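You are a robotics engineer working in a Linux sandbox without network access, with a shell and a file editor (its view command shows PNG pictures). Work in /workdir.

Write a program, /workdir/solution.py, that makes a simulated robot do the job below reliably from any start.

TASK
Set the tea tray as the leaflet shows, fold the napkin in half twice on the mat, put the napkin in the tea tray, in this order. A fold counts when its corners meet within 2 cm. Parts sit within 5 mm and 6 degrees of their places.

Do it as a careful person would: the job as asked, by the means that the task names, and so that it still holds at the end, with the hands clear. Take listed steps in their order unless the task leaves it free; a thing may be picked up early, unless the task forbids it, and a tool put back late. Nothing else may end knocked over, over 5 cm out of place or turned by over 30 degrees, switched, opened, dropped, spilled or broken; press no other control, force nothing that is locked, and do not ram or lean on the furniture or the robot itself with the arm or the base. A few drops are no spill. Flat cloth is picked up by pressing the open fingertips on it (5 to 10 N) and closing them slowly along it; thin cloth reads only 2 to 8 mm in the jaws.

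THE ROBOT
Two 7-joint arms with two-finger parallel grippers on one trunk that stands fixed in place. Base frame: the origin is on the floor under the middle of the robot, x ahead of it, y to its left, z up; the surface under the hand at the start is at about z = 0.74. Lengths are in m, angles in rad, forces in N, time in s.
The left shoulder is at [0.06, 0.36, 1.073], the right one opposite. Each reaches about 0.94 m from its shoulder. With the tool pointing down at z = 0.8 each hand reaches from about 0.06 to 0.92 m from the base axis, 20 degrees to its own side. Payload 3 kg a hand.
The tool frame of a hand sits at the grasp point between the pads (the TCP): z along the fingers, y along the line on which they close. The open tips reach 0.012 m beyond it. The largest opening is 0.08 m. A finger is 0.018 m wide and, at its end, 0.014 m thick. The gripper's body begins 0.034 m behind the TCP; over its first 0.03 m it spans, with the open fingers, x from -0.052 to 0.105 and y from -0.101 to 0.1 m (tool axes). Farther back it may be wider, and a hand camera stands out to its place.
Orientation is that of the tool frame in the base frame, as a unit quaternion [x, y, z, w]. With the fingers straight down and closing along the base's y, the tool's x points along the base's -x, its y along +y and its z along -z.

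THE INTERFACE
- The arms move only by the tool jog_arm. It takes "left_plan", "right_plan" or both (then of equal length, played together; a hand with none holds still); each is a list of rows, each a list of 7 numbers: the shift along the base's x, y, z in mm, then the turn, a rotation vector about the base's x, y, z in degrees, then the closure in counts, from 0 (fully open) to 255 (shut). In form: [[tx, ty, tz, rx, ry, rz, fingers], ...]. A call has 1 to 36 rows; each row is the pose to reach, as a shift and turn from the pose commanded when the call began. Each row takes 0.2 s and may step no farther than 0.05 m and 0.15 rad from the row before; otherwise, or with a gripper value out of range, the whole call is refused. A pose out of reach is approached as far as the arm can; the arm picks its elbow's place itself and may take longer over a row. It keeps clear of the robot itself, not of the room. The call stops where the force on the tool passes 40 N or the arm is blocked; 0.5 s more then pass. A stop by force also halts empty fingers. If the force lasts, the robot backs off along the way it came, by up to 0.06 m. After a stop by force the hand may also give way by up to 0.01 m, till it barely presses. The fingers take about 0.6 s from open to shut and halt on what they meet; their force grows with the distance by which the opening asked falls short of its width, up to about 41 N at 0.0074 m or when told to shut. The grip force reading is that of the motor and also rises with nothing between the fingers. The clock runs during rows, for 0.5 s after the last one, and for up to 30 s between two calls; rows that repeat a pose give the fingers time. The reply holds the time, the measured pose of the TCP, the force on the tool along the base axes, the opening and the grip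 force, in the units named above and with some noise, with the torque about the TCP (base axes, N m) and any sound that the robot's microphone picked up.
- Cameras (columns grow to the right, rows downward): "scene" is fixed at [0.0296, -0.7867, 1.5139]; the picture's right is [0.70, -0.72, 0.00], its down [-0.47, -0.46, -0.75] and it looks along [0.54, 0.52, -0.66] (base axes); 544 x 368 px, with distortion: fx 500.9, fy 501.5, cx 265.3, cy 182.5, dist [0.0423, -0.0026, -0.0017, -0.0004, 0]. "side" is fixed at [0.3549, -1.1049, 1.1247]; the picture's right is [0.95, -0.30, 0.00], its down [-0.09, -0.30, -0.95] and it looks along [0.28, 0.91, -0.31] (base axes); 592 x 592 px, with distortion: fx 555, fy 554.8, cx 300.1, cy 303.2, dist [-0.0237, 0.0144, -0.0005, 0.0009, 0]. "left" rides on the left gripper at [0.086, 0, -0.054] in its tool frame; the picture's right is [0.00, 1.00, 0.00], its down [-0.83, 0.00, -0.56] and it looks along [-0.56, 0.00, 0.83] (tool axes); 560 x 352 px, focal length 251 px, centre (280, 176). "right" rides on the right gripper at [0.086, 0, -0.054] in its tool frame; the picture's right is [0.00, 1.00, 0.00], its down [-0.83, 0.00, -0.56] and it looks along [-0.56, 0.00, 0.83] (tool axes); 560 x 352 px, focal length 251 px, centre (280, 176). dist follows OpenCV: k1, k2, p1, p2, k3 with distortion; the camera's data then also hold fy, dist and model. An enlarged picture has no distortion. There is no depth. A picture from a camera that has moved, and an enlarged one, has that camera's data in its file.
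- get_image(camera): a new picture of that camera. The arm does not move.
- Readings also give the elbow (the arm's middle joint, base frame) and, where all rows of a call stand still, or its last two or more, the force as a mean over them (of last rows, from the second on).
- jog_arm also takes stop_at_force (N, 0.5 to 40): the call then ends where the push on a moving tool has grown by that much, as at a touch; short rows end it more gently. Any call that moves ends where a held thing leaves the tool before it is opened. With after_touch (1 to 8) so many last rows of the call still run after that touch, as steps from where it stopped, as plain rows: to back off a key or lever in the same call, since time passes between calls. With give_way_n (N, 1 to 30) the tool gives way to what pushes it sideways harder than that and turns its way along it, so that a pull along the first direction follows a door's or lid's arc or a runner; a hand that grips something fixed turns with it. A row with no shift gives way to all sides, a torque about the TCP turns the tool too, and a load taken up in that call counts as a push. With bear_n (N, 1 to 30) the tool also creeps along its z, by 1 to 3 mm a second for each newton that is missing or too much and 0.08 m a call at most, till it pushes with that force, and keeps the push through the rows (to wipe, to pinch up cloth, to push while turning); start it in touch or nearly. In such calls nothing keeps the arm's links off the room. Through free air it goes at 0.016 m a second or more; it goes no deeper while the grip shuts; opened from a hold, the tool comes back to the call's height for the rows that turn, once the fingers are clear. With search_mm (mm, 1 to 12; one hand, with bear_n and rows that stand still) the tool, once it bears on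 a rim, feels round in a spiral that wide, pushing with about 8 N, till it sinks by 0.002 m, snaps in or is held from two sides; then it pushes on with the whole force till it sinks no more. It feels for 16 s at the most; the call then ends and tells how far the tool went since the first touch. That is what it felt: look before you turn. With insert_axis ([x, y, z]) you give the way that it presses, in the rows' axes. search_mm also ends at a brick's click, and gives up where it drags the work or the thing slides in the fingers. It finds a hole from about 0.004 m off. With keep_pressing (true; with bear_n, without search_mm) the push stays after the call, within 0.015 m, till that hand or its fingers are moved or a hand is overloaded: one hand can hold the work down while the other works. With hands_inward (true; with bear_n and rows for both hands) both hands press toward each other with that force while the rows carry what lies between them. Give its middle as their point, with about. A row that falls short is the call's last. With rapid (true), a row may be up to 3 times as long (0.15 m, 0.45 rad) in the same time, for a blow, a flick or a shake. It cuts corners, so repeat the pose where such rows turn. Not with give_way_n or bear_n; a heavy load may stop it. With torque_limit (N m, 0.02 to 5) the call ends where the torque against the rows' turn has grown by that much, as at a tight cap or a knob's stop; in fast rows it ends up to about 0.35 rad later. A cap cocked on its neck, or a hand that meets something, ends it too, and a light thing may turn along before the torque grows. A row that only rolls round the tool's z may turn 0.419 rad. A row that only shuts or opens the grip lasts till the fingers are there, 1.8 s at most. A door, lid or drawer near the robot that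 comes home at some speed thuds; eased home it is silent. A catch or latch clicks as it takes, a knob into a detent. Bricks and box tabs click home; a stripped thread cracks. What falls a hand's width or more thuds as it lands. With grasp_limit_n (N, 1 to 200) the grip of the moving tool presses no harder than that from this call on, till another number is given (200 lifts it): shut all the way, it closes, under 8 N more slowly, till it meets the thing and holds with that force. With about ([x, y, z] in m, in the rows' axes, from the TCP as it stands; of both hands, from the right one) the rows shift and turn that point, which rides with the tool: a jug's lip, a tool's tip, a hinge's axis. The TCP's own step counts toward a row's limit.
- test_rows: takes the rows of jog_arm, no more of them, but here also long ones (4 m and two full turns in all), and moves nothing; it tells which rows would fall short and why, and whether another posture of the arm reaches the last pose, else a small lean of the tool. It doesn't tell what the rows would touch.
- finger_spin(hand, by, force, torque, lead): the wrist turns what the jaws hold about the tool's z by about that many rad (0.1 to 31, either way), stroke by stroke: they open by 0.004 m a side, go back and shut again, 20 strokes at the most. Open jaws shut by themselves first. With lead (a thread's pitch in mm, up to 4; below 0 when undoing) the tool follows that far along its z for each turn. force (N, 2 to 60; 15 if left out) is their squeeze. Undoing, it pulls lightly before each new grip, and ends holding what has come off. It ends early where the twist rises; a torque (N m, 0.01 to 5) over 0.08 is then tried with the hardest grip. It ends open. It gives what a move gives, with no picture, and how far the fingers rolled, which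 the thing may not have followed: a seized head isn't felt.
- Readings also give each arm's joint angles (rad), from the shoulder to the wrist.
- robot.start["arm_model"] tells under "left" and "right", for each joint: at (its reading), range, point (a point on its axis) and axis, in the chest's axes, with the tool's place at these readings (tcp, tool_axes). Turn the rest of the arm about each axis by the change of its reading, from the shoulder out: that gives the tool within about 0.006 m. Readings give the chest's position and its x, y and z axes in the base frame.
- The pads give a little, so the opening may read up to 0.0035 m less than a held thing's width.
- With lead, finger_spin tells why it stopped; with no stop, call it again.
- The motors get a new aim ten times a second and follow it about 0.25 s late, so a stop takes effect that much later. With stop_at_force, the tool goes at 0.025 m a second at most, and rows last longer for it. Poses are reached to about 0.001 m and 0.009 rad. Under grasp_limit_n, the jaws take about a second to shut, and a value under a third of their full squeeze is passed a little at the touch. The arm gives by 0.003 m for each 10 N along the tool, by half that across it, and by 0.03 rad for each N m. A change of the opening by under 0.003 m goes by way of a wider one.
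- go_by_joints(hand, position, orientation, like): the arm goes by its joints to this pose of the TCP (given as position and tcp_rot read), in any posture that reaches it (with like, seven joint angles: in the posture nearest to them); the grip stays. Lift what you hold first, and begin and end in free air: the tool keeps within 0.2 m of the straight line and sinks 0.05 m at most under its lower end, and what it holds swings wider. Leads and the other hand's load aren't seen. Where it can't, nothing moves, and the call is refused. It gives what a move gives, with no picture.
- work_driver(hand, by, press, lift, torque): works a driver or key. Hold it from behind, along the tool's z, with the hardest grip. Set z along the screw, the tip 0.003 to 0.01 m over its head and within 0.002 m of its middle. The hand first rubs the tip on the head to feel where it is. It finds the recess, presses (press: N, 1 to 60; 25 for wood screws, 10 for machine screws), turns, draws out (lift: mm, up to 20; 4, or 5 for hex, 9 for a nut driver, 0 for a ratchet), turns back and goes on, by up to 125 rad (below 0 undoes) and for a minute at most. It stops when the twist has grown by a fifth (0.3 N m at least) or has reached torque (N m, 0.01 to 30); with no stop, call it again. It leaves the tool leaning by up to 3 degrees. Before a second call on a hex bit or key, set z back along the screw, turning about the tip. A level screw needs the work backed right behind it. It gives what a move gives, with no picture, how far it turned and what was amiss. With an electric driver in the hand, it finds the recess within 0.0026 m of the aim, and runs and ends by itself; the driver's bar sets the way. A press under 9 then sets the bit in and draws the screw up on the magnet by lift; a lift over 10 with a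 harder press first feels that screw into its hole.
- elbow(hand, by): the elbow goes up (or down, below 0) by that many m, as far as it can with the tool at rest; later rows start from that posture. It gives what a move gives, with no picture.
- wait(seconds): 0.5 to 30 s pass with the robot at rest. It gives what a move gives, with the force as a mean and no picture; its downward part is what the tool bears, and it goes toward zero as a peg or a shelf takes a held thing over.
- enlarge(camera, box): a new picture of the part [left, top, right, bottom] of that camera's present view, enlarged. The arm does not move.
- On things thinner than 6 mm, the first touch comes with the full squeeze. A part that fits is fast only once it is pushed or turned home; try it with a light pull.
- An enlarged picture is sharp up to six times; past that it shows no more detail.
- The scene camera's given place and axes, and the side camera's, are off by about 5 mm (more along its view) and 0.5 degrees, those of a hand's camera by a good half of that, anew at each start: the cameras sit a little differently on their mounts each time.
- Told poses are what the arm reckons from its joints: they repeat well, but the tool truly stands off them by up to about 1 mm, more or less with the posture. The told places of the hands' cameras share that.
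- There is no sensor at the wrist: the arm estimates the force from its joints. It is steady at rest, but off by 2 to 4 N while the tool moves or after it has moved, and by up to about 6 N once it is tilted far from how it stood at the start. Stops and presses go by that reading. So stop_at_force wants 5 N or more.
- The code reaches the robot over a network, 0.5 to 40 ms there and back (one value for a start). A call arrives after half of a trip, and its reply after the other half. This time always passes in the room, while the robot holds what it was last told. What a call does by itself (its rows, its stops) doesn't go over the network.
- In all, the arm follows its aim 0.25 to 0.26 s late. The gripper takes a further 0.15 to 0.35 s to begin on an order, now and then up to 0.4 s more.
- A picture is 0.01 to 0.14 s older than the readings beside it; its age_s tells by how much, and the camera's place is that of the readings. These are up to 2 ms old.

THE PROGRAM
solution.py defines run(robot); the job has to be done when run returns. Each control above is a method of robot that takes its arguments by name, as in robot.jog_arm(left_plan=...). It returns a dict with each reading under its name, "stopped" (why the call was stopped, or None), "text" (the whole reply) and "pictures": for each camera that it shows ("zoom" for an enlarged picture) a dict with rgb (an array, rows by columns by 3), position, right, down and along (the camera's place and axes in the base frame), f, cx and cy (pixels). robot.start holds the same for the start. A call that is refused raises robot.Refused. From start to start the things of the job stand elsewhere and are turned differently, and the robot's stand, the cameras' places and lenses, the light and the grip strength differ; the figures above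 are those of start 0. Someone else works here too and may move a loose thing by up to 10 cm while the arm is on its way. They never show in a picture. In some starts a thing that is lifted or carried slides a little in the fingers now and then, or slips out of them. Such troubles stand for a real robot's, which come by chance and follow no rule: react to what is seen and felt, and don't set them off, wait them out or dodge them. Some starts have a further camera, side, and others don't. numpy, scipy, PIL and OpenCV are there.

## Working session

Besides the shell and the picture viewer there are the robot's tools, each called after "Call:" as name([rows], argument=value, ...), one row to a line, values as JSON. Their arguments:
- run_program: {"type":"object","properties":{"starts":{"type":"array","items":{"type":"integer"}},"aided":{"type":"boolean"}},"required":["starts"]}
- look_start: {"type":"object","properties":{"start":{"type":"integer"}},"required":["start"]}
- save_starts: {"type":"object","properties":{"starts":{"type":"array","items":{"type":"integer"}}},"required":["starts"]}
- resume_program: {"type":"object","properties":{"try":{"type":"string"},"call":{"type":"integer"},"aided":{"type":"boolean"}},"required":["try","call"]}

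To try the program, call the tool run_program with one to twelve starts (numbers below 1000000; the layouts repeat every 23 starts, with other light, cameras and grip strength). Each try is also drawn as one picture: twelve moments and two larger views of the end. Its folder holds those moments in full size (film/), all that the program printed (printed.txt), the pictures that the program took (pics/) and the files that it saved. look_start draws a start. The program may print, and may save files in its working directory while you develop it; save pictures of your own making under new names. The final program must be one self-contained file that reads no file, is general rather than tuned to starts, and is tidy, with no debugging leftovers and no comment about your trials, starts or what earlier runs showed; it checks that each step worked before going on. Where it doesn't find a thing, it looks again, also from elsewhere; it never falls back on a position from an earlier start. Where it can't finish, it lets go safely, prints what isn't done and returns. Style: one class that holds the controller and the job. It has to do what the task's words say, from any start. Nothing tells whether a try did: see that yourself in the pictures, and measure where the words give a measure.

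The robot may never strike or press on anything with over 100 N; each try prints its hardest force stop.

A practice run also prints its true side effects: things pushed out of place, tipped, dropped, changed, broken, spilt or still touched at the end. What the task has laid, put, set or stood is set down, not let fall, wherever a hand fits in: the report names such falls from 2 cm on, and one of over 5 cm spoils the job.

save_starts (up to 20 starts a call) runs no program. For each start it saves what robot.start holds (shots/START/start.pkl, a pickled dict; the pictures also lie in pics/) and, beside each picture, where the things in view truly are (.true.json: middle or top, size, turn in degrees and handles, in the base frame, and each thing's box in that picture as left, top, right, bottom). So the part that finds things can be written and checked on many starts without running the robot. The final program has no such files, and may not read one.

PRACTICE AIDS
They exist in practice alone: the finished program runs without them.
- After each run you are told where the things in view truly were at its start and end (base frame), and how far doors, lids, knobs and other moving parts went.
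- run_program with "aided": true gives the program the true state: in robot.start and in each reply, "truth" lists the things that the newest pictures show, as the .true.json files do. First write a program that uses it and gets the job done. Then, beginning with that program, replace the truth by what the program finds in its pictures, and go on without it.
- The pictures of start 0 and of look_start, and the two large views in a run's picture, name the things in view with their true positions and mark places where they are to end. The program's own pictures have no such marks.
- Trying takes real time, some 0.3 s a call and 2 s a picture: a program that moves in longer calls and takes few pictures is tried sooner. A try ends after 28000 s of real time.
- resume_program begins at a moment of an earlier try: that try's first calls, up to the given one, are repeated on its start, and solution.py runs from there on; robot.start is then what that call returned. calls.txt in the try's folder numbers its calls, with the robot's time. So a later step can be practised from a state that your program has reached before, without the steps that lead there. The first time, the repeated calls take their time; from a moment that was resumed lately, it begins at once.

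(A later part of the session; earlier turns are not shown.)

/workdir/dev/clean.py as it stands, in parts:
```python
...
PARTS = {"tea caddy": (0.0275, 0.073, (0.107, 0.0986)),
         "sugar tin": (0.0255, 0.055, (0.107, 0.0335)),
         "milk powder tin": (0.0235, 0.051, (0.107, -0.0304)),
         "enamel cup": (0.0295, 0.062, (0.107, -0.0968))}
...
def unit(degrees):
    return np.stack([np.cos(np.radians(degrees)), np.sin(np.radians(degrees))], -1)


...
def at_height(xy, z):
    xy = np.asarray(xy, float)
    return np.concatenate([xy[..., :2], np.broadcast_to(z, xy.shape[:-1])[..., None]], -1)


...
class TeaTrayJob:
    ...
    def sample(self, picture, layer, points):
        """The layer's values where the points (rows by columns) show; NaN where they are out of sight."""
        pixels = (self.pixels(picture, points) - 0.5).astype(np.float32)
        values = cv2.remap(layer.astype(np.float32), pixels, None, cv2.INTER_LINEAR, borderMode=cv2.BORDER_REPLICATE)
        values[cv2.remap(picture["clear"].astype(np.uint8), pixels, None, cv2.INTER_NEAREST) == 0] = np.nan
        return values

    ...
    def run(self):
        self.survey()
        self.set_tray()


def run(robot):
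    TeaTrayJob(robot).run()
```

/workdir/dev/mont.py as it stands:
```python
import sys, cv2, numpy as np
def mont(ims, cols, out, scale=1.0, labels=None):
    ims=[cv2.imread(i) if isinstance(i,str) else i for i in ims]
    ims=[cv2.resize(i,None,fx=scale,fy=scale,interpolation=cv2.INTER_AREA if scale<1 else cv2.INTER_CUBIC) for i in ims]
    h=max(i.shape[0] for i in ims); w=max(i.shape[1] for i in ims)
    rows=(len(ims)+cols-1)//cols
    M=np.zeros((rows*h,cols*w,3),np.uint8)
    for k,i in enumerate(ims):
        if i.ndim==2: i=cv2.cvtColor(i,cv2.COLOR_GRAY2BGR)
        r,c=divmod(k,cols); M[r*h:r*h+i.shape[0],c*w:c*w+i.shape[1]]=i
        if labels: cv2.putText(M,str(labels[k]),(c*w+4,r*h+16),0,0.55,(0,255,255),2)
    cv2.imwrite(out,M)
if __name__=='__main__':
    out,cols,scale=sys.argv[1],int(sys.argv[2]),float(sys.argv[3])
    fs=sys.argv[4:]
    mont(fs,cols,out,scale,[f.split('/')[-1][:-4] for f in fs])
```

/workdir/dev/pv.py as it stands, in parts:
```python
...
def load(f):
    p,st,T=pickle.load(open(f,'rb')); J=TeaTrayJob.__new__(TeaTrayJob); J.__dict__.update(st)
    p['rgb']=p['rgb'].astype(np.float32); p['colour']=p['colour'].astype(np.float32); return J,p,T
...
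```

```bash
cd /workdir; cat src/5_tins.py src/8_run.py; cat dev/tail.py dev/build.sh dev/pv.py dev/off.py
```

```text
    # ---------------------------------------------------------------- setting the tray

    def set_tray(self):
        for _ in range(3):
            for name in PARTS:
                self.seat(name)
            self.look_at_tray()
            if all(self.seated(name) for name in PARTS):
                return
        raise RuntimeError("the parts do not stay in their pockets")

    def seated(self, name):
        return name in self.parts and length(self.parts[name][:2] - self.pocket(name)) < 0.0055

    def seat(self, name):
        """Brings one part into its pocket, by way of a free spot if the hand at the tray can't reach it."""
        for _ in range(10):
            if name not in self.parts:
                self.search()
            elif self.seated(name):
                return
            else:
                hand, target = self.tray_hand, at_height(self.pocket(name), TRAY_FLOOR_Z)
                room, hold, grip = self.plan_carry(hand, name, target)
                far = length(self.parts[name][:2] - SHOULDER[hand][:2]) > 0.74
                if room < 0.003 or (far and abs(hold[1]) > 15):
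                    spot = self.relay_spot(name)
                    options = [(*self.plan_carry(side, name, spot), side) for side in HANDS]
                    room, hold, grip, hand = max(options, key=lambda option: option[0])
                    target = spot
                if room < -0.008:
                    raise RuntimeError(f"the {name} is out of reach")
                if self.pick(hand, name, grip):
                    self.put(hand, name, hold, target)
        raise RuntimeError(f"the {name} is not in its pocket")

    def search(self):
        """Looks over the whole table again for the tray and the parts."""
        pictures = []
        for ahead, lean in ((0.46, -14), (0.6, 0)):
            self.travel({hand: pose((ahead, 0.29 * SIDE[hand]), 1.17, 0, (lean, 0)) for hand in HANDS})
            pictures += [self.picture(hand) for hand in HANDS]
        self.parts = {}
        self.find_loose_things(pictures)

    def look_at_tray(self):
        """Finds the tray anew, and the parts that were in it."""
        inside = [name for name in self.parts if self.ground(self.parts[name][:2]) == TRAY_FLOOR_Z]
        picture = self.view([self.tray_hand], self.tray, 0.2, 0.42, enlarged=False)
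        before, self.parts = self.parts, {name: foot for name, foot in self.parts.items() if name not in inside}
        if not self.find_tray([picture]):
            self.parts = before
            return self.search()
        for name in inside:
            self.update_part(picture, name)
        return None

    def update_part(self, picture, name):
        found = self.find_part(picture, name)
        if found:
            self.parts[name] = found[1]
        else:
            self.parts.pop(name, None)
        return bool(found)

    def grips(self, hand, name, foot, depths, tilts, spare):
        """Grips on the part standing at `foot`, by depth, tilt and yaw, and the room that each leaves."""
        radius, height, _ = PARTS[name]
        depth, tilt, yaw = np.meshgrid(depths, tilts, np.arange(-210, 211, 7.5), indexing="ij")
        poses = pose(foot, foot[2] + height - depth, yaw, tilt[..., None] * unit(yaw), min(80, 2000 * radius + spare))
        room = np.minimum(self.slack({hand: poses}, [name]), self.slack({hand: shifted(poses, z=0.06)}, [name]))
        palm = 0.031 - depth * np.cos(np.radians(tilt)) - radius * abs(np.sin(np.radians(tilt)))
        return poses, np.where(palm > 0.002, np.minimum(room, 0.02), -1)

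    def plan_carry(self, hand, name, target):
        """The hold (depth, tilt) that suits both where the part stands and the target, its room, and the grip."""
        depths, tilts = vec(0.012, 0.016, 0.02), np.arange(-40, 41, 5.0)
        poses, here = self.grips(hand, name, self.parts[name], depths, tilts, 20)
        _, there = self.grips(hand, name, target, depths, tilts, 12)
        yaws = poses[0, 0, :, 3]
        room = np.minimum(here[..., None], there[..., None, :])
        worth = (room + 0.15 * (here[..., None] + there[..., None, :]) + 0.5 * depths[:, None, None, None]
                 - 0.0002 * abs(tilts + 2)[:, None, None]
                 - 1.5e-5 * (abs(yaws[:, None] - yaws) + abs(yaws[:, None] - self.aim[hand][3])))
        best = np.unravel_index(np.argmax(worth), worth.shape)
        return room[best], (depths[best[0]], tilts[best[1]]), poses[best[:3]]

    def relay_spot(self, name):
        """A free and level spot that both hands reach."""
        radius, height, _ = PARTS[name]
        spots = self.plane(self.table.mean(0), (self.table[1] - self.table[0]) / 2 - 0.06, 0.02, TABLE_Z).reshape(-1, 3)
        spots = spots[abs(spots[:, 1]) < 0.32]
        mat_edge = (abs((spots[:, :2] - self.mat[:2]) @ axes(self.mat[2]).T) - self.mat_half).max(1)
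        free = self.room(spots + UP * 0.02, [name]) - radius - 0.025
        if len(self.napkin):
            free = np.minimum(free, length(spots[:, None, :2] - self.napkin).min(1) - radius - 0.025)
        keep = (abs(mat_edge) > radius + 0.006) & (free > -0.015) & (length(spots - self.parts[name]) > 0.04)
        spots, free = spots[keep], free[keep]
        if not len(spots):
            raise RuntimeError("there is no free spot on the table")
        yaws = np.arange(-180, 181, 30)
        poses = pose(spots[:, None], TABLE_Z + height - 0.016, yaws)
        reach = [self.slack({hand: poses}, [name]).max(1) for hand in HANDS]
        far = np.max([length(spots[:, :2] - SHOULDER[hand][:2]) for hand in HANDS], 0)
        worth = np.minimum(free, 0.025) + np.minimum(np.min(reach, 0), 0.02) - 0.03 * abs(far - 0.62)
        spot = spots[np.argmax(worth)]
        return at_height(spot, self.ground(spot[:2]))

    def pick(self, hand, name, grip):
        """Looks at the part from above it, takes it and lifts it; tells whether the hand has it."""
        radius, height, _ = PARTS[name]
        expected = self.parts[name]
        goals = {hand: shifted(grip, z=0.06)}
        if length(self.aim[OTHER[hand]][:2] - grip[:2]) < 0.3:
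            goals[OTHER[hand]] = self.rest(OTHER[hand])
        self.travel(goals, low=0.86)
        top = self.plane(expected, (0.05, 0.05), 0.05, expected[2] + height)
        if not self.update_part(self.picture(hand, top), name) and not self.update_part(self.picture(hand), name):
            return False
        moved = self.parts[name] - expected
        if length(moved) > 0.008:
            return False
        grip = shifted(grip, moved, moved[2])
        if self.move({hand: [shifted(grip, z=0.035), grip]}, 0.07):
            self.rise([hand])
            return False
        self.set_fingers({hand: 0}, grasp_limit_n=30)
        if abs(self.width(hand) - 2 * radius) > 0.007:
            self.set_fingers({hand: 80})
            self.rise([hand])
            return False
        self.load[hand] = name
        self.move({hand: [shifted(self.aim[hand], z=0.025)]}, 0.05)
        return self.still_holds(hand)

    def still_holds(self, hand):
        """Tells whether the hand still has its part; if not, the part counts as lost."""
        name = self.load[hand]
        if abs(self.width(hand) - 2 * PARTS[name][0]) < 0.007:
            return True
        self.load[hand] = None
        self.parts.pop(name, None)
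        self.rise([hand], 0.05)
        self.set_fingers({hand: 80})
        return False

    def put(self, hand, name, hold, target):
        """Sets the held part down at the target, which is a free spot or its pocket."""
        radius, height, _ = PARTS[name]
        in_tray = target[2] == TRAY_FLOOR_Z
        low = 0.83 + height - hold[0]

        def goal():
            poses, room = self.grips(hand, name, target, *hold, 12)
            best = np.argmax(room - 1.5e-5 * abs(poses[..., 3] - self.aim[hand][3]))
            return shifted(poses.reshape(-1, 7)[best], opening=0)

        def approach(wanted):
            goals = {hand: wanted}
            if length(self.aim[OTHER[hand]][:2] - wanted[:2]) < 0.35:
                goals[OTHER[hand]] = self.rest(OTHER[hand])
            self.travel(goals, 0.18, low)
            return self.still_holds(hand)

        for _ in range(3 if in_tray else 0):
            above = shifted(goal(), z=0.13)
            eye = self.turn(above).apply(CAMERA_PLACE)
            ahead = -eye[:2] @ unit(above[3]) - (above[2] + eye[2] - POCKET_RIM_Z) * np.tan(np.radians(12 + hold[1]))
            if not approach(self.within_reach(hand, shifted(above, ahead * unit(above[3])))):
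                return
            if self.follow_tray(self.picture(hand)):
                target = at_height(self.pocket(name), TRAY_FLOOR_Z)
                break
            target = at_height(self.pocket(name), TRAY_FLOOR_Z)
        down = goal()
        if not approach(shifted(down, z=low - down[2])):
            return
        self.move({hand: [shifted(down, z=0.03 if in_tray else 0.018)]}, 0.09)
        if in_tray:
            self.insert(hand, down)
        else:
            self.touch(hand, down[2] - 0.006)
        if not self.still_holds(hand):
            return
        self.set_fingers({hand: 2000 * radius + 12})
        self.load[hand], self.parts[name] = None, target
        self.rise([hand], 0.075)
        if in_tray:
            self.set_fingers({hand: 80})
            self.update_part(self.picture(hand, self.plane(target, (0.05, 0.05), 0.05, target[2] + height)), name)

    def follow_tray(self, picture):
        """Corrects the tray's place; tells whether it was about where it had been."""
        score, place = self.fit_tray(picture, self.tray, 0.006, 2)
        if score > 0.5:
            self.tray = place
            return True
        before = self.tray
        self.look_at_tray()
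        return length((self.tray - before)[:2]) < 0.002 and abs(wrap(self.tray[2] - before[2])) < 1

    def insert(self, hand, seated):
        """Lowers the held part into its pocket, feeling round for it if it lands on the rim."""
        self.move({hand: [shifted(seated, z=0.024)]}, 0.05)
        self.touch(hand, seated[2] - 0.004)
        if self.aim[hand][2] > seated[2] + 0.007:
            self.play({hand: np.array([self.aim[hand]] * 4)}, bear_n=7, search_mm=4, insert_axis=[0, 0, -1])

    def run(self):
        self.survey()
        self.set_tray()


def run(robot):
    TeaTrayJob(robot).run()


# ======== development tail
import pickle, traceback, time as _time
np.set_printoptions(precision=4,suppress=True,linewidth=200)
def _log(*a): open('log.txt','a').write(' '.join(map(str,a))+'\n')
def _fmt(v):
    if isinstance(v,np.ndarray): return str(np.round(v,4).tolist()) if v.size<=10 else f'<{v.shape}>'
    if isinstance(v,dict): return '<pic>' if 'rgb' in v else '{'+', '.join(f'{k}:{_fmt(x)}' for k,x in v.items())+'}'
    if isinstance(v,(list,tuple)): return '['+', '.join(map(_fmt,v[:8]))+']'
    if isinstance(v,(float,np.floating)): return f'{v:.4f}'
    return str(v)
_depth=[0]; _T={}; _n=[0]; _stack=[]
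def _trace(name):
    f=getattr(TeaTrayJob,name)
    def g(s,*a,**k):
        _log(f"{s.now['time']:6.1f} #{getattr(s,'_calls',0)} "+'  '*_depth[0]+name,_fmt(a),_fmt(k) if k else ''); _depth[0]+=1; _stack.append(name)
        try: r=f(s,*a,**k)
        finally: _depth[0]-=1; _stack.pop()
        if r is not None: _log('        '+'  '*_depth[0]+'-> '+name,_fmt(r))
        return r
    setattr(TeaTrayJob,name,g)
_call=TeaTrayJob.call
def _call2(s,control,**k):
    r=_call(s,control,**k); s._calls=getattr(s,'_calls',0)+1
    for t in r.get('truth') or []: _T[t['name']+('T' if 'top' in t else '')]=t
    hs=[h for h in HANDS if h+'_plan' in k]
    if control=='jog_arm':
        extra=[l for l in r['text'].split('\n') if not l.startswith(('time','left_','right_','chest')) and l.strip()]
        if extra or 'bear_n' in k or 'grasp_limit_n' in k:
            _log('          '+'  '*_depth[0]+'.',' '.join(f"{h[0]}{s.now[h+'_position']} F{s.now[h+'_force']} w{s.width(h)} g{s.now[h+'_finger_force']}" for h in hs),' / '.join('touch' if 'as much as' in e else e[:200] for e in extra))
    return r
TeaTrayJob.call=_call2
_pic=TeaTrayJob.picture
def _pic2(s,hand,around=None):
    p=_pic(s,hand,around); _n[0]+=1
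    name=f"p{_n[0]:03d}_{'_'.join(_stack[-2:])}"
    st={k:v for k,v in s.__dict__.items() if k not in('robot','now')}; st['now']={k:v for k,v in s.now.items() if k not in('pictures','truth','arm_model')}
    pickle.dump((dict(p,rgb=p['rgb'].astype(np.uint8),colour=p['colour'].astype(np.float16)),st,dict(_T)),open(name+'.pkl','wb'))
    t=_T.get('napkin'); _log('          '+'  '*_depth[0]+'pic',name,hand,(f"open {t['lies_open']} {t['own_corners']}" if t and CLOTH_LOG else ''))
    return p
TeaTrayJob.picture=_pic2
CLOTH_LOG=False
for _name in 'survey set_tray seat search look_at_tray plan_carry relay_spot pick put follow_tray insert update_part'.split(): _trace(_name)
def run(robot):
    job=TeaTrayJob(robot)
    try: job.run()
    except Exception: _log(traceback.format_exc()); print(traceback.format_exc()[-300:])
    _log('END',job.now['time'],_fmt(job.parts),_fmt(job.tray))
#!/bin/bash
cd /workdir; cat src/[0-8]*.py > dev/clean.py; cat dev/clean.py dev/tail.py "$@" > solution.py; python3 -c "import ast;ast.parse(open('solution.py').read())"; wc -l dev/clean.py
import sys; sys.path.insert(0,'/workdir/dev')
from off import *
def load(f):
    p,st,T=pickle.load(open(f,'rb')); J=TeaTrayJob.__new__(TeaTrayJob); J.__dict__.update(st)
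    p['rgb']=p['rgb'].astype(np.float32); p['colour']=p['colour'].astype(np.float32); return J,p,T
def find(run,s,n): return sorted(glob.glob(f'/workdir/runs/{run}_start{s}/p{int(n):03d}_*.pkl'))[0]
if __name__=='__main__':
    run,cols,scale=sys.argv[1],int(sys.argv[2]),float(sys.argv[3]); ims=[];lab=[]
    for a in sys.argv[4:]:
        s,ns=a.split(':')
        for n in ns.split(','):
            f=find(run,s,n); J,p,T=load(f); im=bgr(p); im[~p['clear']]=im[~p['clear']]*.6+[60,0,0]
            ims.append(cv2.resize(im,None,fx=min(560/im.shape[1],352/im.shape[0]),fy=min(560/im.shape[1],352/im.shape[0]))); lab.append(s+' '+f.split('/')[-1][1:-4])
    mont(ims,cols,'/workdir/dev/a.png',scale,lab)
import sys; sys.path.insert(0,'/workdir/dev')
from u import *
import time
def build(files=None):
    src=''.join(open(f).read() for f in sorted(glob.glob('/workdir/src/[0-8]*.py')))
    G={}; exec(compile(src,'sol','exec'),G); return G
G=build(); globals().update({k:v for k,v in G.items() if not k.startswith('__')})
class Fake:
    def __init__(s,start): s.start=start
def pics(J,D,names):
    out=[]; aims=None
    for d in D:
        if d[0]=='move': aims=d[1]
        if d[0] in names and d[1] in HANDS:
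            J.now.update(d[4]); J.aim={h:aims[h].copy() for h in HANDS}; p=J.develop(d[1],d[2]); p['name']=d[0]+d[1][0]; out.append(p)
    return out
def bgr(p): return np.ascontiguousarray(p['rgb'][...,::-1].astype(np.uint8))
```

```bash
cd /workdir; cat dev/u.py; grep -v "joints allow\|head pan\|stops so far" runs/043_start3/log.txt | cut -c1-190 | sed -n '1,90p'
```

```text
import pickle,numpy as np,sys,cv2,glob,json
sys.path.insert(0,'/workdir/dev')
from mont import mont
np.set_printoptions(precision=4,suppress=True,linewidth=170)
def proj(p,P):
    d=np.asarray(P)-p['position']; z=d@np.array(p['along'])
    return np.stack([p['cx']+p['f']*(d@np.array(p['right']))/z,p['cy']+p.get('fy',p['f'])*(d@np.array(p['down']))/z],-1)
def rect(p,c,half,z=.744,res=.001):
    xs=c[0]+half[0]-np.arange(int(2*half[0]/res))*res; ys=c[1]+half[1]-np.arange(int(2*half[1]/res))*res
    X,Y=np.meshgrid(xs,ys,indexing='ij'); q=proj(p,np.stack([X,Y,X*0+z],-1)).astype(np.float32)-.5
    return cv2.remap(np.ascontiguousarray(p['rgb'][...,::-1]),q[...,0],q[...,1],cv2.INTER_LINEAR),X,Y
def loadD(s,run='042'):
    D=pickle.load(open(f'/workdir/runs/{run}_start{s}/D.pkl','rb'))
    T={}
    for t in D[0][1]['truth']: T[t['name']+('T' if 'top' in t else '')]=t
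    P={}
    for d in D:
        if d[0] in('start','move'): continue
        P.setdefault(d[0]+d[1][0],[]).append(d[2])
        for t in d[3] or []: T.setdefault(t['name']+('T' if 'top' in t else ''),t)
    return D,T,P
GOOD=(0,1,5,10,13,15,16,19,20)
   0.0 #0 survey [] 
            pic p001_survey left 
            pic p002_survey right 
            pic p003_survey left 
            pic p004_survey right 
            pic p005_survey left 
            pic p006_survey right 
            pic p007_survey left 
            pic p008_survey right 
  12.3 #13 set_tray [] 
  12.3 #13   seat [tea caddy] 
  12.3 #13     plan_carry [right, tea caddy, [0.3109, -0.4662, 0.746]] 
            -> plan_carry [0.0200, [0.0160, 25.0000], [0.3759, 0.4147, 0.797, 37.5, 19.8338, 15.219, 75.0]]
  12.3 #13     relay_spot [tea caddy] 
            -> relay_spot [0.53, -0.116, 0.743]
  12.3 #13     plan_carry [left, tea caddy, [0.53, -0.116, 0.743]] 
            -> plan_carry [0.0200, [0.0200, 10.0000], [0.3759, 0.4147, 0.793, -172.5, -9.9144, -1.3053, 75.0]]
  12.3 #13     plan_carry [right, tea caddy, [0.53, -0.116, 0.743]] 
            -> plan_carry [0.0200, [0.0160, -30.0000], [0.3759, 0.4147, 0.797, 210.0, 25.9808, 15.0, 75.0]]
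  12.3 #13     pick [left, tea caddy, [0.3759, 0.4147, 0.793, -172.5, -9.9144, -1.3053, 75.0]] 
                pic p009_seat_pick left 
  17.5 #15       update_part [<pic>, tea caddy] 
              -> update_part False
                pic p010_seat_pick left 
  17.5 #16       update_part [<pic>, tea caddy] 
              -> update_part False
            -> pick False
  17.5 #16     search [] 
                pic p011_seat_search left 
                pic p012_seat_search right 
                pic p013_seat_search left 
                pic p014_seat_search right 
  24.7 #22     plan_carry [right, tea caddy, [0.3104, -0.4658, 0.746]] 
            -> plan_carry [0.0200, [0.0160, 30.0000], [0.3771, 0.4144, 0.797, 30.0, 25.9808, 15.0, 75.0]]
  24.7 #22     relay_spot [tea caddy] 
            -> relay_spot [0.53, -0.196, 0.74]
  24.7 #22     plan_carry [left, tea caddy, [0.53, -0.196, 0.74]] 
            -> plan_carry [0.0200, [0.0200, -10.0000], [0.3771, 0.4144, 0.793, 0.0, -10.0, -0.0, 75.0]]
  24.7 #22     plan_carry [right, tea caddy, [0.53, -0.196, 0.74]] 
            -> plan_carry [0.0200, [0.0160, 30.0000], [0.3771, 0.4144, 0.797, 30.0, 25.9808, 15.0, 75.0]]
  24.7 #22     pick [left, tea caddy, [0.3771, 0.4144, 0.793, 0.0, -10.0, -0.0, 75.0]] 
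                pic p015_seat_pick left 
  30.1 #24       update_part [<pic>, tea caddy] 
              -> update_part True
            -> pick True
  34.2 #27     put [left, tea caddy, [0.0200, -10.0000], [0.53, -0.196, 0.74]] 
  44.6 #32     plan_carry [right, tea caddy, [0.3104, -0.4658, 0.746]] 
            -> plan_carry [0.0200, [0.0200, -15.0000], [0.53, -0.196, 0.793, 0.0, -15.0, -0.0, 75.0]]
  44.6 #32     pick [right, tea caddy, [0.53, -0.196, 0.793, 0.0, -15.0, -0.0, 75.0]] 
                pic p016_seat_pick right 
  48.2 #34       update_part [<pic>, tea caddy] 
              -> update_part True
            -> pick False
  48.2 #34     plan_carry [right, tea caddy, [0.3104, -0.4658, 0.746]] 
            -> plan_carry [0.0200, [0.0200, -15.0000], [0.5627, -0.2088, 0.793, 0.0, -15.0, -0.0, 75.0]]
  48.2 #34     pick [right, tea caddy, [0.5627, -0.2088, 0.793, 0.0, -15.0, -0.0, 75.0]] 
                pic p017_seat_pick right 
  49.5 #36       update_part [<pic>, tea caddy] 
              -> update_part True
            -> pick False
  49.5 #36     plan_carry [right, tea caddy, [0.3104, -0.4658, 0.746]] 
            -> plan_carry [0.0200, [0.0200, -15.0000], [0.5934, -0.2133, 0.793, 0.0, -15.0, -0.0, 75.0]]
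  49.5 #36     pick [right, tea caddy, [0.5934, -0.2133, 0.793, 0.0, -15.0, -0.0, 75.0]] 
                pic p018_seat_pick right 
  50.6 #38       update_part [<pic>, tea caddy] 
              -> update_part True
            -> pick True
  55.0 #41     put [right, tea caddy, [0.0200, -15.0000], [0.3104, -0.4658, 0.746]] 
                pic p019_seat_put right 
  57.9 #43       follow_tray [<pic>] 
              -> follow_tray True
  60.4 #45       insert [right, [0.311, -0.4673, 0.799, 0.0, -15.0, 0.0, 0.0]] 
                pic p020_seat_put right 
  74.2 #52       update_part [<pic>, tea caddy] 
              -> update_part True
  74.2 #52   seat [sugar tin] 
  74.2 #52     plan_carry [right, sugar tin, [0.3279, -0.4044, 0.746]] 
            -> plan_carry [0.0145, [0.0120, -35.0000], [0.289, 0.4346, 0.783, -60.0, -17.5, 30.3109, 71.0]]
  74.2 #52     relay_spot [sugar tin] 
            -> relay_spot [0.53, -0.116, 0.743]
  74.2 #52     plan_carry [left, sugar tin, [0.53, -0.116, 0.743]] 
            -> plan_carry [0.0200, [0.0200, -25.0000], [0.289, 0.4346, 0.775, -22.5, -23.097, 9.5671, 71.0]]
  74.2 #52     plan_carry [right, sugar tin, [0.53, -0.116, 0.743]] 
            -> plan_carry [0.0200, [0.0200, 20.0000], [0.289, 0.4346, 0.775, 52.5, 12.1752, 15.8671, 71.0]]
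  74.2 #52     pick [left, sugar tin, [0.289, 0.4346, 0.775, -22.5, -23.097, 9.5671, 71.0]] 
                pic p021_seat_pick left 
  77.7 #54       update_part [<pic>, sugar tin] 
              -> update_part True
            -> pick True
  81.8 #57     put [left, sugar tin, [0.0200, -25.0000], [0.53, -0.116, 0.743]] 
```

```bash
cd /workdir; grep -v "joints allow\|head pan\|stops so far\|plan_carry\|relay_spot" runs/043_start3/log.txt | cut -c1-170 | sed -n '60,190p' | grep -v "^ *-> \(pick\|follow_tray\) True" | cut -c1-130; python3 dev/pv.py 043 3 1 3:9,10,15,16,17,18
```

```text
  81.8 #57     put [left, sugar tin, [0.0200, -25.0000], [0.53, -0.116, 0.743]] 
  92.0 #62     pick [right, sugar tin, [0.53, -0.116, 0.786, 0.0, -20.0, -0.0, 71.0]] 
                pic p022_seat_pick right 
  96.2 #64       update_part [<pic>, sugar tin] 
              -> update_part True
 101.1 #67     put [right, sugar tin, [0.0120, -20.0000], [0.3279, -0.4044, 0.746]] 
                pic p023_seat_put right 
 103.6 #69       follow_tray [<pic>] 
 106.1 #71       insert [right, [0.3282, -0.4021, 0.789, 45.0, -14.1421, -14.1421, 0.0]] 
                pic p024_seat_put right 
 112.7 #77       update_part [<pic>, sugar tin] 
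              -> update_part True
 112.7 #77   seat [milk powder tin] 
 112.7 #77     pick [left, milk powder tin, [0.4802, 0.4237, 0.771, -45.0, -7.0711, 7.0711, 67.0]] 
                pic p025_seat_pick left 
 115.4 #79       update_part [<pic>, milk powder tin] 
              -> update_part True
 119.9 #82     put [left, milk powder tin, [0.0200, -10.0000], [0.53, -0.116, 0.743]] 
 129.9 #87     pick [right, milk powder tin, [0.53, -0.116, 0.782, 45.0, -7.0711, -7.0711, 67.0]] 
                pic p026_seat_pick right 
 133.6 #89       update_part [<pic>, milk powder tin] 
              -> update_part True
 137.9 #92     put [right, milk powder tin, [0.0120, -10.0000], [0.3449, -0.3404, 0.746]] 
                pic p027_seat_put right 
 140.2 #94       follow_tray [<pic>] 
 142.8 #96       insert [right, [0.3447, -0.3405, 0.785, 45.0, -7.0711, -7.0711, 0.0]] 
                pic p028_seat_put right 
 151.6 #103       update_part [<pic>, milk powder tin] 
              -> update_part True
 151.6 #103   seat [enamel cup] 
 151.6 #103     pick [left, enamel cup, [0.627, 0.3613, 0.782, -45.0, 0.0, -0.0, 79.0]] 
                pic p029_seat_pick left 
 154.4 #105       update_part [<pic>, enamel cup] 
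              -> update_part True
 158.8 #108     put [left, enamel cup, [0.0200, 0.0000], [0.53, 0.204, 0.743]] 
 166.6 #113     pick [right, enamel cup, [0.53, 0.204, 0.793, 45.0, -7.0711, -7.0711, 79.0]] 
                pic p030_seat_pick right 
 170.3 #115       update_part [<pic>, enamel cup] 
              -> update_part True
            -> pick False
 177.3 #120     search [] 
                pic p031_seat_search left 
                pic p032_seat_search right 
                pic p033_seat_search left 
                pic p034_seat_search right 
 182.6 #126     pick [right, enamel cup, [0.5223, 0.202, 0.793, 0.0, -10.0, -0.0, 79.0]] 
                pic p035_seat_pick right 
 187.8 #128       update_part [<pic>, enamel cup] 
              -> update_part True
 192.0 #131     put [right, enamel cup, [0.0120, -10.0000], [0.3616, -0.2764, 0.746]] 
                pic p036_seat_put right 
 195.5 #133       follow_tray [<pic>] 
 198.0 #135       insert [right, [0.3621, -0.276, 0.796, 45.0, -7.0711, -7.0711, 0.0]] 
                pic p037_seat_put right 
 204.6 #141       update_part [<pic>, enamel cup] 
              -> update_part True
 204.6 #141   look_at_tray [] 
              pic p038_set_tray_look_at_tray right 
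 206.6 #143     update_part [<pic>, tea caddy] 
            -> update_part True
 206.6 #143     update_part [<pic>, milk powder tin] 
            -> update_part True
 206.6 #143     update_part [<pic>, enamel cup] 
            -> update_part True
 206.6 #143   seat [tea caddy] 
 206.6 #143   seat [sugar tin] 
 206.6 #143     search [] 
                pic p039_seat_search left 
                pic p040_seat_search right 
                pic p041_seat_search left 
                pic p042_seat_search right 
 211.6 #149     search [] 
                pic p043_seat_search left 
                pic p044_seat_search right 
                pic p045_seat_search left 
                pic p046_seat_search right 
 216.1 #155     search [] 
                pic p047_seat_search left 
                pic p048_seat_search right 
                pic p049_seat_search left 
                pic p050_seat_search right 
 220.8 #161     search [] 
                pic p051_seat_search left 
                pic p052_seat_search right 
                pic p053_seat_search left 
                pic p054_seat_search right 
 225.3 #167     search [] 
                pic p055_seat_search left 
                pic p056_seat_search right 
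                pic p057_seat_search left 
                pic p058_seat_search right 
 229.8 #173     search [] 
                pic p059_seat_search left 
                pic p060_seat_search right 
                pic p061_seat_search left 
                pic p062_seat_search right 
 234.4 #179     search [] 
                pic p063_seat_search left 
                pic p064_seat_search right 
                pic p065_seat_search left 
                pic p066_seat_search right 
 239.0 #185     search [] 
                pic p067_seat_search left 
                pic p068_seat_search right 
                pic p069_seat_search left 
                pic p070_seat_search right 
 243.7 #191     search [] 
                pic p071_seat_search left 
                pic p072_seat_search right 
                pic p073_seat_search left 
                pic p074_seat_search right 
 248.4 #197     search [] 
                pic p075_seat_search left 
                pic p076_seat_search right 
                pic p077_seat_search left 
                pic p078_seat_search right 
Traceback (most recent call last):
  File "solution.py", line 940, in run
    try: job.run()
         ~~~~~~~^^
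  File "solution.py", line 889, in run
    self.set_tray()
    ~~~~~~~~~~~~~^^
```

View /workdir/dev/a.png

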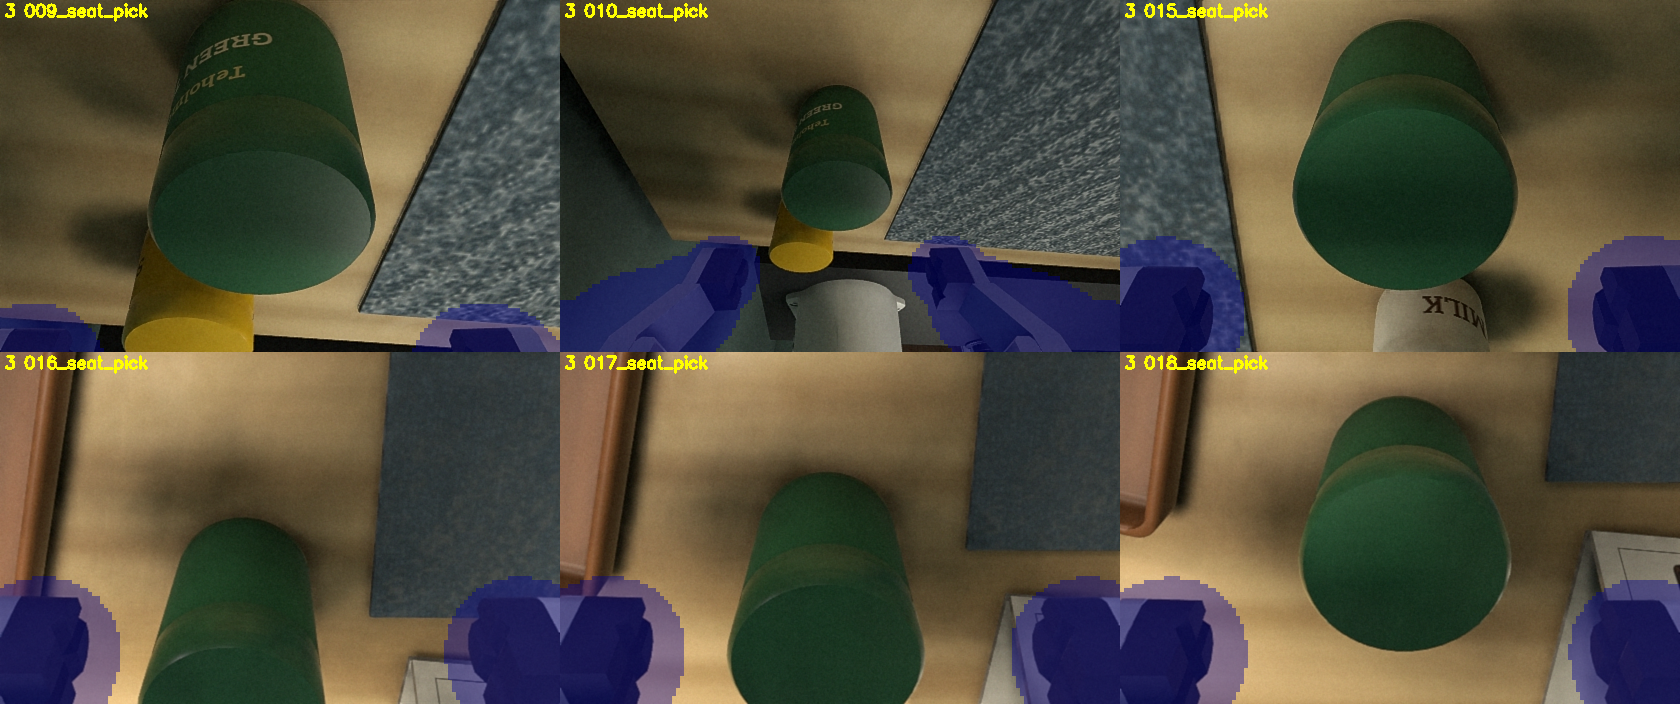

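```bash
cd /workdir; for s in 3 4 8 9 11 20; do echo $s $(ls runs/043_start$s | grep look_at_tray | head -3 | cut -c1-4); done; python3 - <<'E'
import glob,subprocess
a=[]
for s in (3,4,8,9,11,20):
    f=sorted(glob.glob(f'/workdir/runs/043_start{s}/p*set_tray_look_at_tray*'))
    if f: a.append(f"{s}:{int(f[0].split('/')[-1][1:4])}")
a+=['3:24,30']
subprocess.run(['python3','dev/pv.py','043','3','1']+a)
E
```

```text
3 p038
4 p033 p038 p043
8 p030
9 p025
11 p030
20 p036
```

View /workdir/dev/a.png

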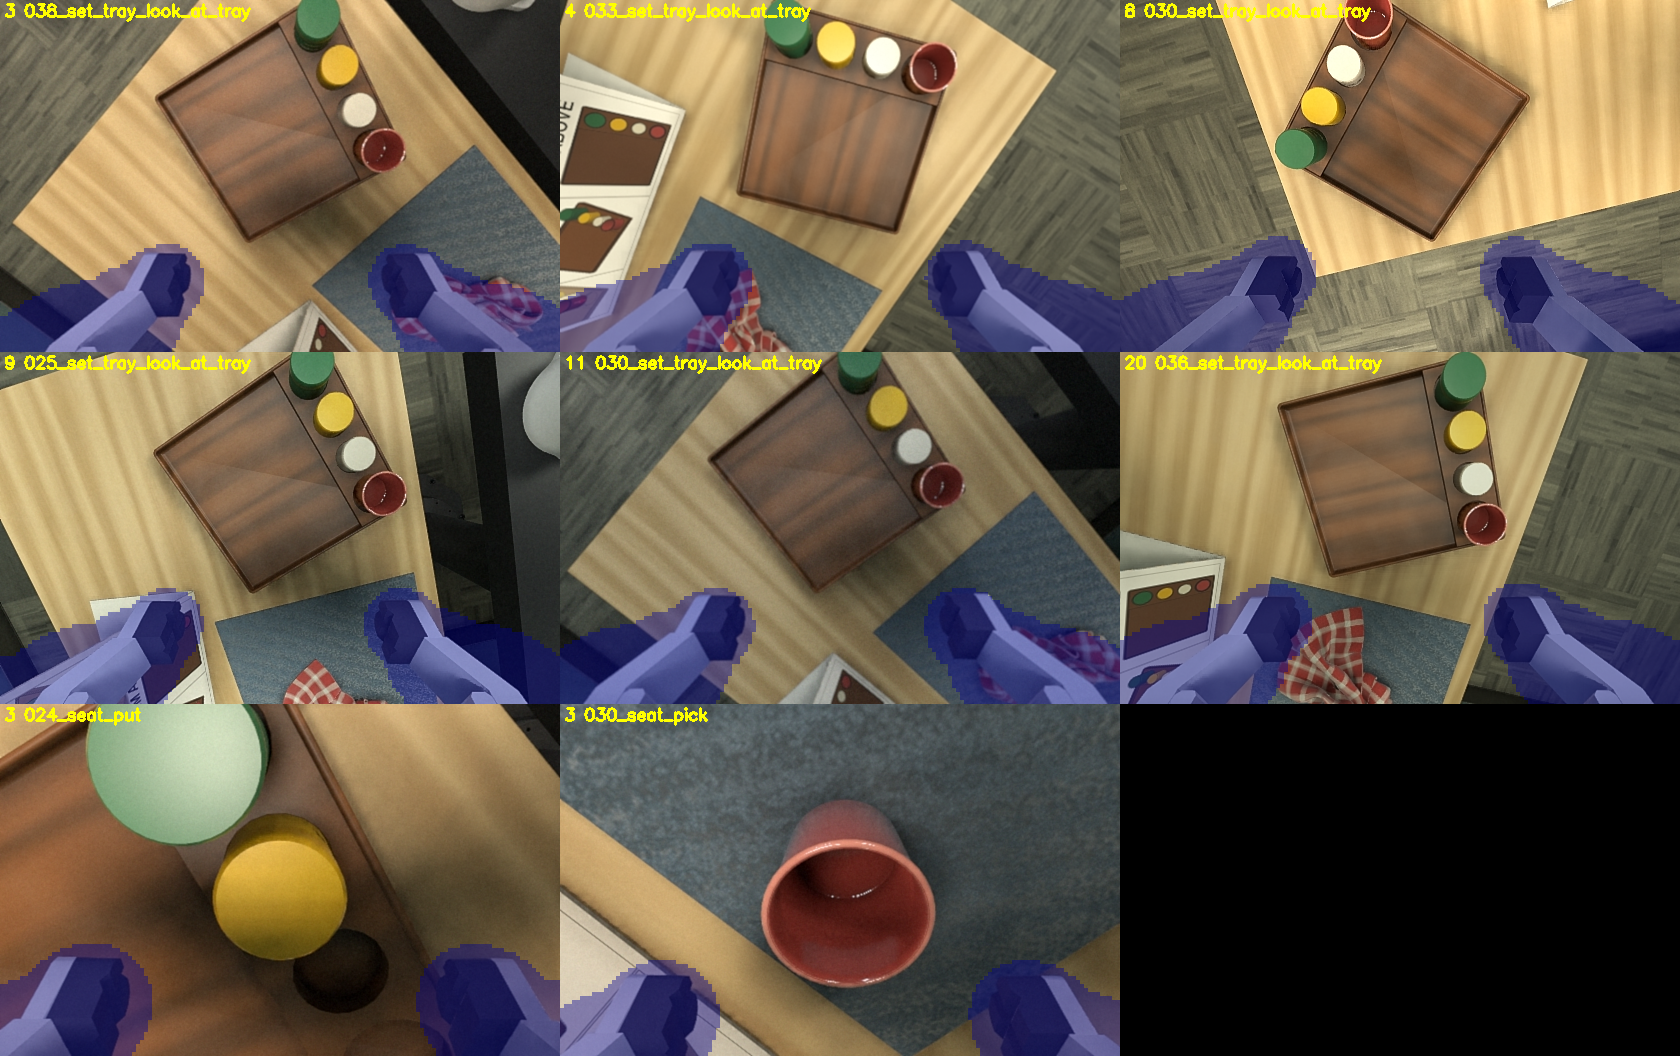

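```bash
cd /workdir/dev; cat > t4.py <<'E'
from pv import *
f=sorted(glob.glob('/workdir/runs/043_start3/p024*'))[0]
J,p,T=load(f)
for k,v in T.items(): print(k,{a:b for a,b in v.items() if a not in('name',)})
E
python3 t4.py | cut -c1-400; ls /workdir/runs/043_start*/p*.pkl | wc -l; du -sh /workdir/runs; df -h /workdir | tail -1
```

```text
tea tray {'centre': [0.441, -0.397, 0.751], 'size': [0.3, 0.28, 0.022], 'yaw': 165.0, 'tilt': 0, 'foot_top_z': [0.74, 0.762]}
tea caddy {'centre': [0.313, -0.464, 0.782], 'size': [0.055, 0.055, 0.073], 'yaw': 140.0, 'tilt': 0, 'foot_top_z': [0.746, 0.819]}
sugar tin {'centre': [0.328, -0.403, 0.773], 'size': [0.051, 0.051, 0.055], 'yaw': -124.0, 'tilt': 0, 'foot_top_z': [0.746, 0.801]}
milk powder tin {'centre': [0.479, 0.425, 0.765], 'size': [0.047, 0.047, 0.051], 'yaw': -119.0, 'tilt': 0, 'foot_top_z': [0.74, 0.791]}
enamel cup {'centre': [0.625, 0.362, 0.771], 'size': [0.059, 0.058, 0.062], 'yaw': 33.0, 'tilt': 0, 'foot_top_z': [0.74, 0.802]}
napkin {'centre': [0.421, 0.071, 0.76], 'corners': [[0.545, 0.023, 0.749], [0.376, 0.168, 0.772], [0.332, 0.105, 0.759], [0.494, -0.047, 0.762]], 'top_z': 0.803, 'own_corners': [[0.376, 0.168, 0.772], [0.395, 0.063, 0.744], [0.468, 0.043, 0.774], [0.491, 0.142, 0.744]], 'lies_open': 0.24}
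tea trayT {'top': [0.477, -0.407, 0.746], 'size': [0.21, 0.266], 'yaw': 165.0}
tea tray leaflet {'centre': [0.74, 0.064, 0.873], 'size': [0.42, 0.193, 0.265], 'yaw': -95.0, 'tilt': 0, 'foot_top_z': [0.74, 1.005]}
matT {'top': [0.42, 0.095, 0.743], 'size': [0.5, 0.37], 'yaw': -90.0}
569
2.2G	/workdir/runs
/dev/vda        252G  3.8G   78G   5% /
```

```bash
cd /workdir/dev; cat > t4.py <<'E'
from pv import *
N=list(PARTS); out={n:[] for n in N}
for f in sorted(glob.glob('/workdir/runs/043_start*/p*.pkl')):
    J,p,T=load(f)
    for n in N:
        t=T.get(n)
        if not t or t['tilt']>3 or n in J.load.values(): continue
        r,h,_=PARTS[n]; c=np.array(t['centre'][:2]); z0,z1=t['foot_top_z']
        top=at_height(c+np.array([.3,.6])[:,None,None]*r*unit(np.arange(0,360,30)),z1)
        col=J.sample(p,p['colour'],top).reshape(-1,3)
        if np.isnan(col).any(): continue
        out[n].append((f,np.median(col,0),col))
pickle.dump(out,open('/tmp/cols.pkl','wb'))
im=np.full((900,1100,3),255,np.uint8)
def P(c): return (int(650+c[0]*380),int(200-c[1]*380))
for x in np.arange(-1.6,1.3,.2): cv2.line(im,P((x,-2)),P((x,1)),(220,)*3); cv2.putText(im,f'{x:.1f}',P((x,.48)),0,.4,(0,0,0))
for y in np.arange(-1.8,.6,.2): cv2.line(im,P((-2,y)),P((2,y)),(220,)*3); cv2.putText(im,f'{y:.1f}',P((-1.68,y)),0,.4,(0,0,0))
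for n,cc in zip(N,[(0,160,0),(0,190,230),(120,120,120),(0,0,220)]):
    print(n,len(out[n]))
    for f,m,col in out[n]: cv2.circle(im,P(m),3,cc,-1)
cv2.imwrite('a.png',im)
E
python3 t4.py
```

```text
tea caddy 204
sugar tin 182
milk powder tin 201
enamel cup 201
```

View /workdir/dev/a.png

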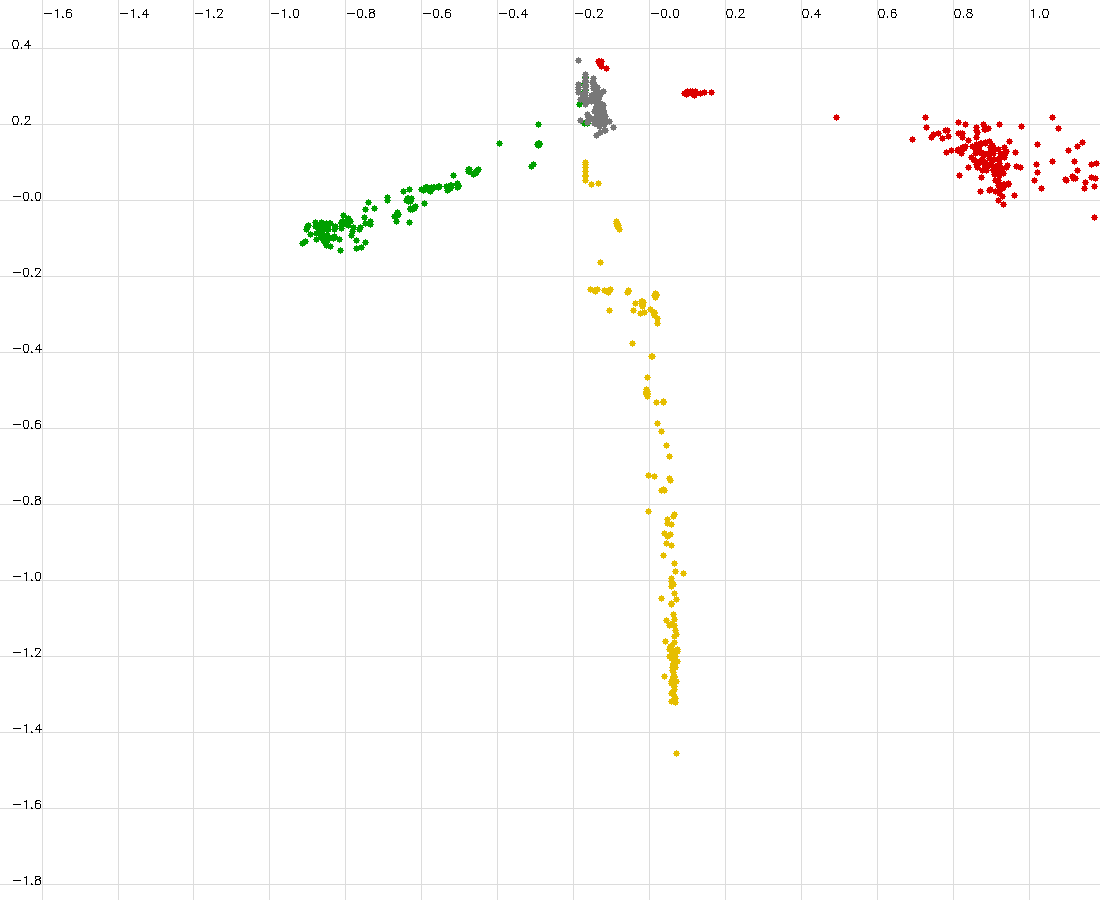

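```bash
cd /workdir; F='joints allow\|head pan\|stops so far'; for s in 2 7; do echo == $s; grep -v "$F" runs/043_start$s/log.txt | grep -v "^ *pic p0.._\(survey\|seat_search\)" | cut -c1-200 | sed -n '1,48p' | grep -v "^ *-> \(pick\|follow_tray\|update_part\) True\|# *[0-9]* *update_part\|plan_carry \[\(left\|right\)\|  relay_spot \["; done
```

```text
== 2
   0.0 #0 survey [] 
  11.7 #13 set_tray [] 
  11.7 #13   seat [tea caddy] 
            -> plan_carry [-0.0751, [0.0120, -40.0000], [0.551, -0.463, 0.801, -210.0, 34.641, -20.0, 75.0]]
            -> relay_spot [0.606, 0.204, 0.74]
            -> plan_carry [-0.0751, [0.0120, -40.0000], [0.551, -0.463, 0.801, -210.0, 34.641, -20.0, 75.0]]
            -> plan_carry [0.0196, [0.0160, 10.0000], [0.551, -0.463, 0.797, 120.0, -5.0, 8.6603, 75.0]]
  11.7 #13     pick [right, tea caddy, [0.551, -0.463, 0.797, 120.0, -5.0, 8.6603, 75.0]] 
                pic p009_seat_pick right 
  20.8 #18     put [right, tea caddy, [0.0160, 10.0000], [0.606, 0.204, 0.74]] 
            -> plan_carry [0.0200, [0.0200, -15.0000], [0.606, 0.204, 0.793, -142.5, 11.9003, 9.1314, 75.0]]
  31.6 #23     pick [left, tea caddy, [0.606, 0.204, 0.793, -142.5, 11.9003, 9.1314, 75.0]] 
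                pic p010_seat_pick left 
  40.0 #28     put [left, tea caddy, [0.0200, -15.0000], [0.8716, 0.4487, 0.746]] 
                pic p011_seat_put left 
  42.7 #30       follow_tray [<pic>] 
  45.4 #32       insert [left, [0.8718, 0.4502, 0.799, -150.0, 12.9904, 7.5, 0.0]] 
                pic p012_seat_put left 
  58.6 #39   seat [sugar tin] 
            -> plan_carry [-0.1698, [0.0160, 40.0000], [0.7636, -0.4342, 0.779, -45.0, 28.2843, -28.2843, 71.0]]
            -> relay_spot [0.606, -0.196, 0.743]
            -> plan_carry [-0.1699, [0.0160, 40.0000], [0.7636, -0.4342, 0.779, -52.5, 24.3505, -31.7341, 71.0]]
            -> plan_carry [0.0200, [0.0200, 0.0000], [0.7636, -0.4342, 0.775, 60.0, 0.0, 0.0, 71.0]]
  58.6 #39     pick [right, sugar tin, [0.7636, -0.4342, 0.775, 60.0, 0.0, 0.0, 71.0]] 
                pic p013_seat_pick right 
              -> update_part False
                pic p014_seat_pick right 
              -> update_part False
== 7
   0.0 #0 survey [] 
  11.0 #13 set_tray [] 
  11.0 #13   seat [tea caddy] 
            -> plan_carry [-0.0428, [0.0120, 5.0000], [0.524, -0.3572, 0.801, -90.0, 0.0, -5.0, 75.0]]
            -> relay_spot [0.59, 0.088, 0.743]
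            -> plan_carry [-0.0428, [0.0120, 5.0000], [0.524, -0.3572, 0.801, -90.0, 0.0, -5.0, 75.0]]
            -> plan_carry [0.0200, [0.0200, 5.0000], [0.524, -0.3572, 0.793, 172.5, -4.9572, 0.6526, 75.0]]
  11.0 #13     pick [right, tea caddy, [0.524, -0.3572, 0.793, 172.5, -4.9572, 0.6526, 75.0]] 
                pic p009_seat_pick right 
  21.6 #18     put [right, tea caddy, [0.0200, 5.0000], [0.59, 0.088, 0.743]] 
            -> plan_carry [0.0200, [0.0200, 0.0000], [0.59, 0.088, 0.796, -45.0, 0.0, -0.0, 75.0]]
  32.0 #23     pick [left, tea caddy, [0.59, 0.088, 0.796, -45.0, 0.0, -0.0, 75.0]] 
                pic p010_seat_pick left 
              -> update_part False
                pic p011_seat_pick left 
              -> update_part False
            -> pick False
  36.9 #26     search [] 
            -> plan_carry [0.0200, [0.0200, 0.0000], [0.5811, 0.0038, 0.796, 0.0, 0.0, 0.0, 75.0]]
  41.4 #32     pick [left, tea caddy, [0.5811, 0.0038, 0.796, 0.0, 0.0, 0.0, 75.0]] 
                pic p016_seat_pick left 
              -> update_part False
                pic p017_seat_pick left 
              -> update_part False
            -> pick False
  46.9 #35     search [] 
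            -> plan_carry [0.0200, [0.0200, 0.0000], [0.5814, 0.0038, 0.796, 0.0, 0.0, 0.0, 75.0]]
  51.6 #41     pick [left, tea caddy, [0.5814, 0.0038, 0.796, 0.0, 0.0, 0.0, 75.0]] 
                pic p022_seat_pick left 
              -> update_part False
                pic p023_seat_pick left 
              -> update_part False
```

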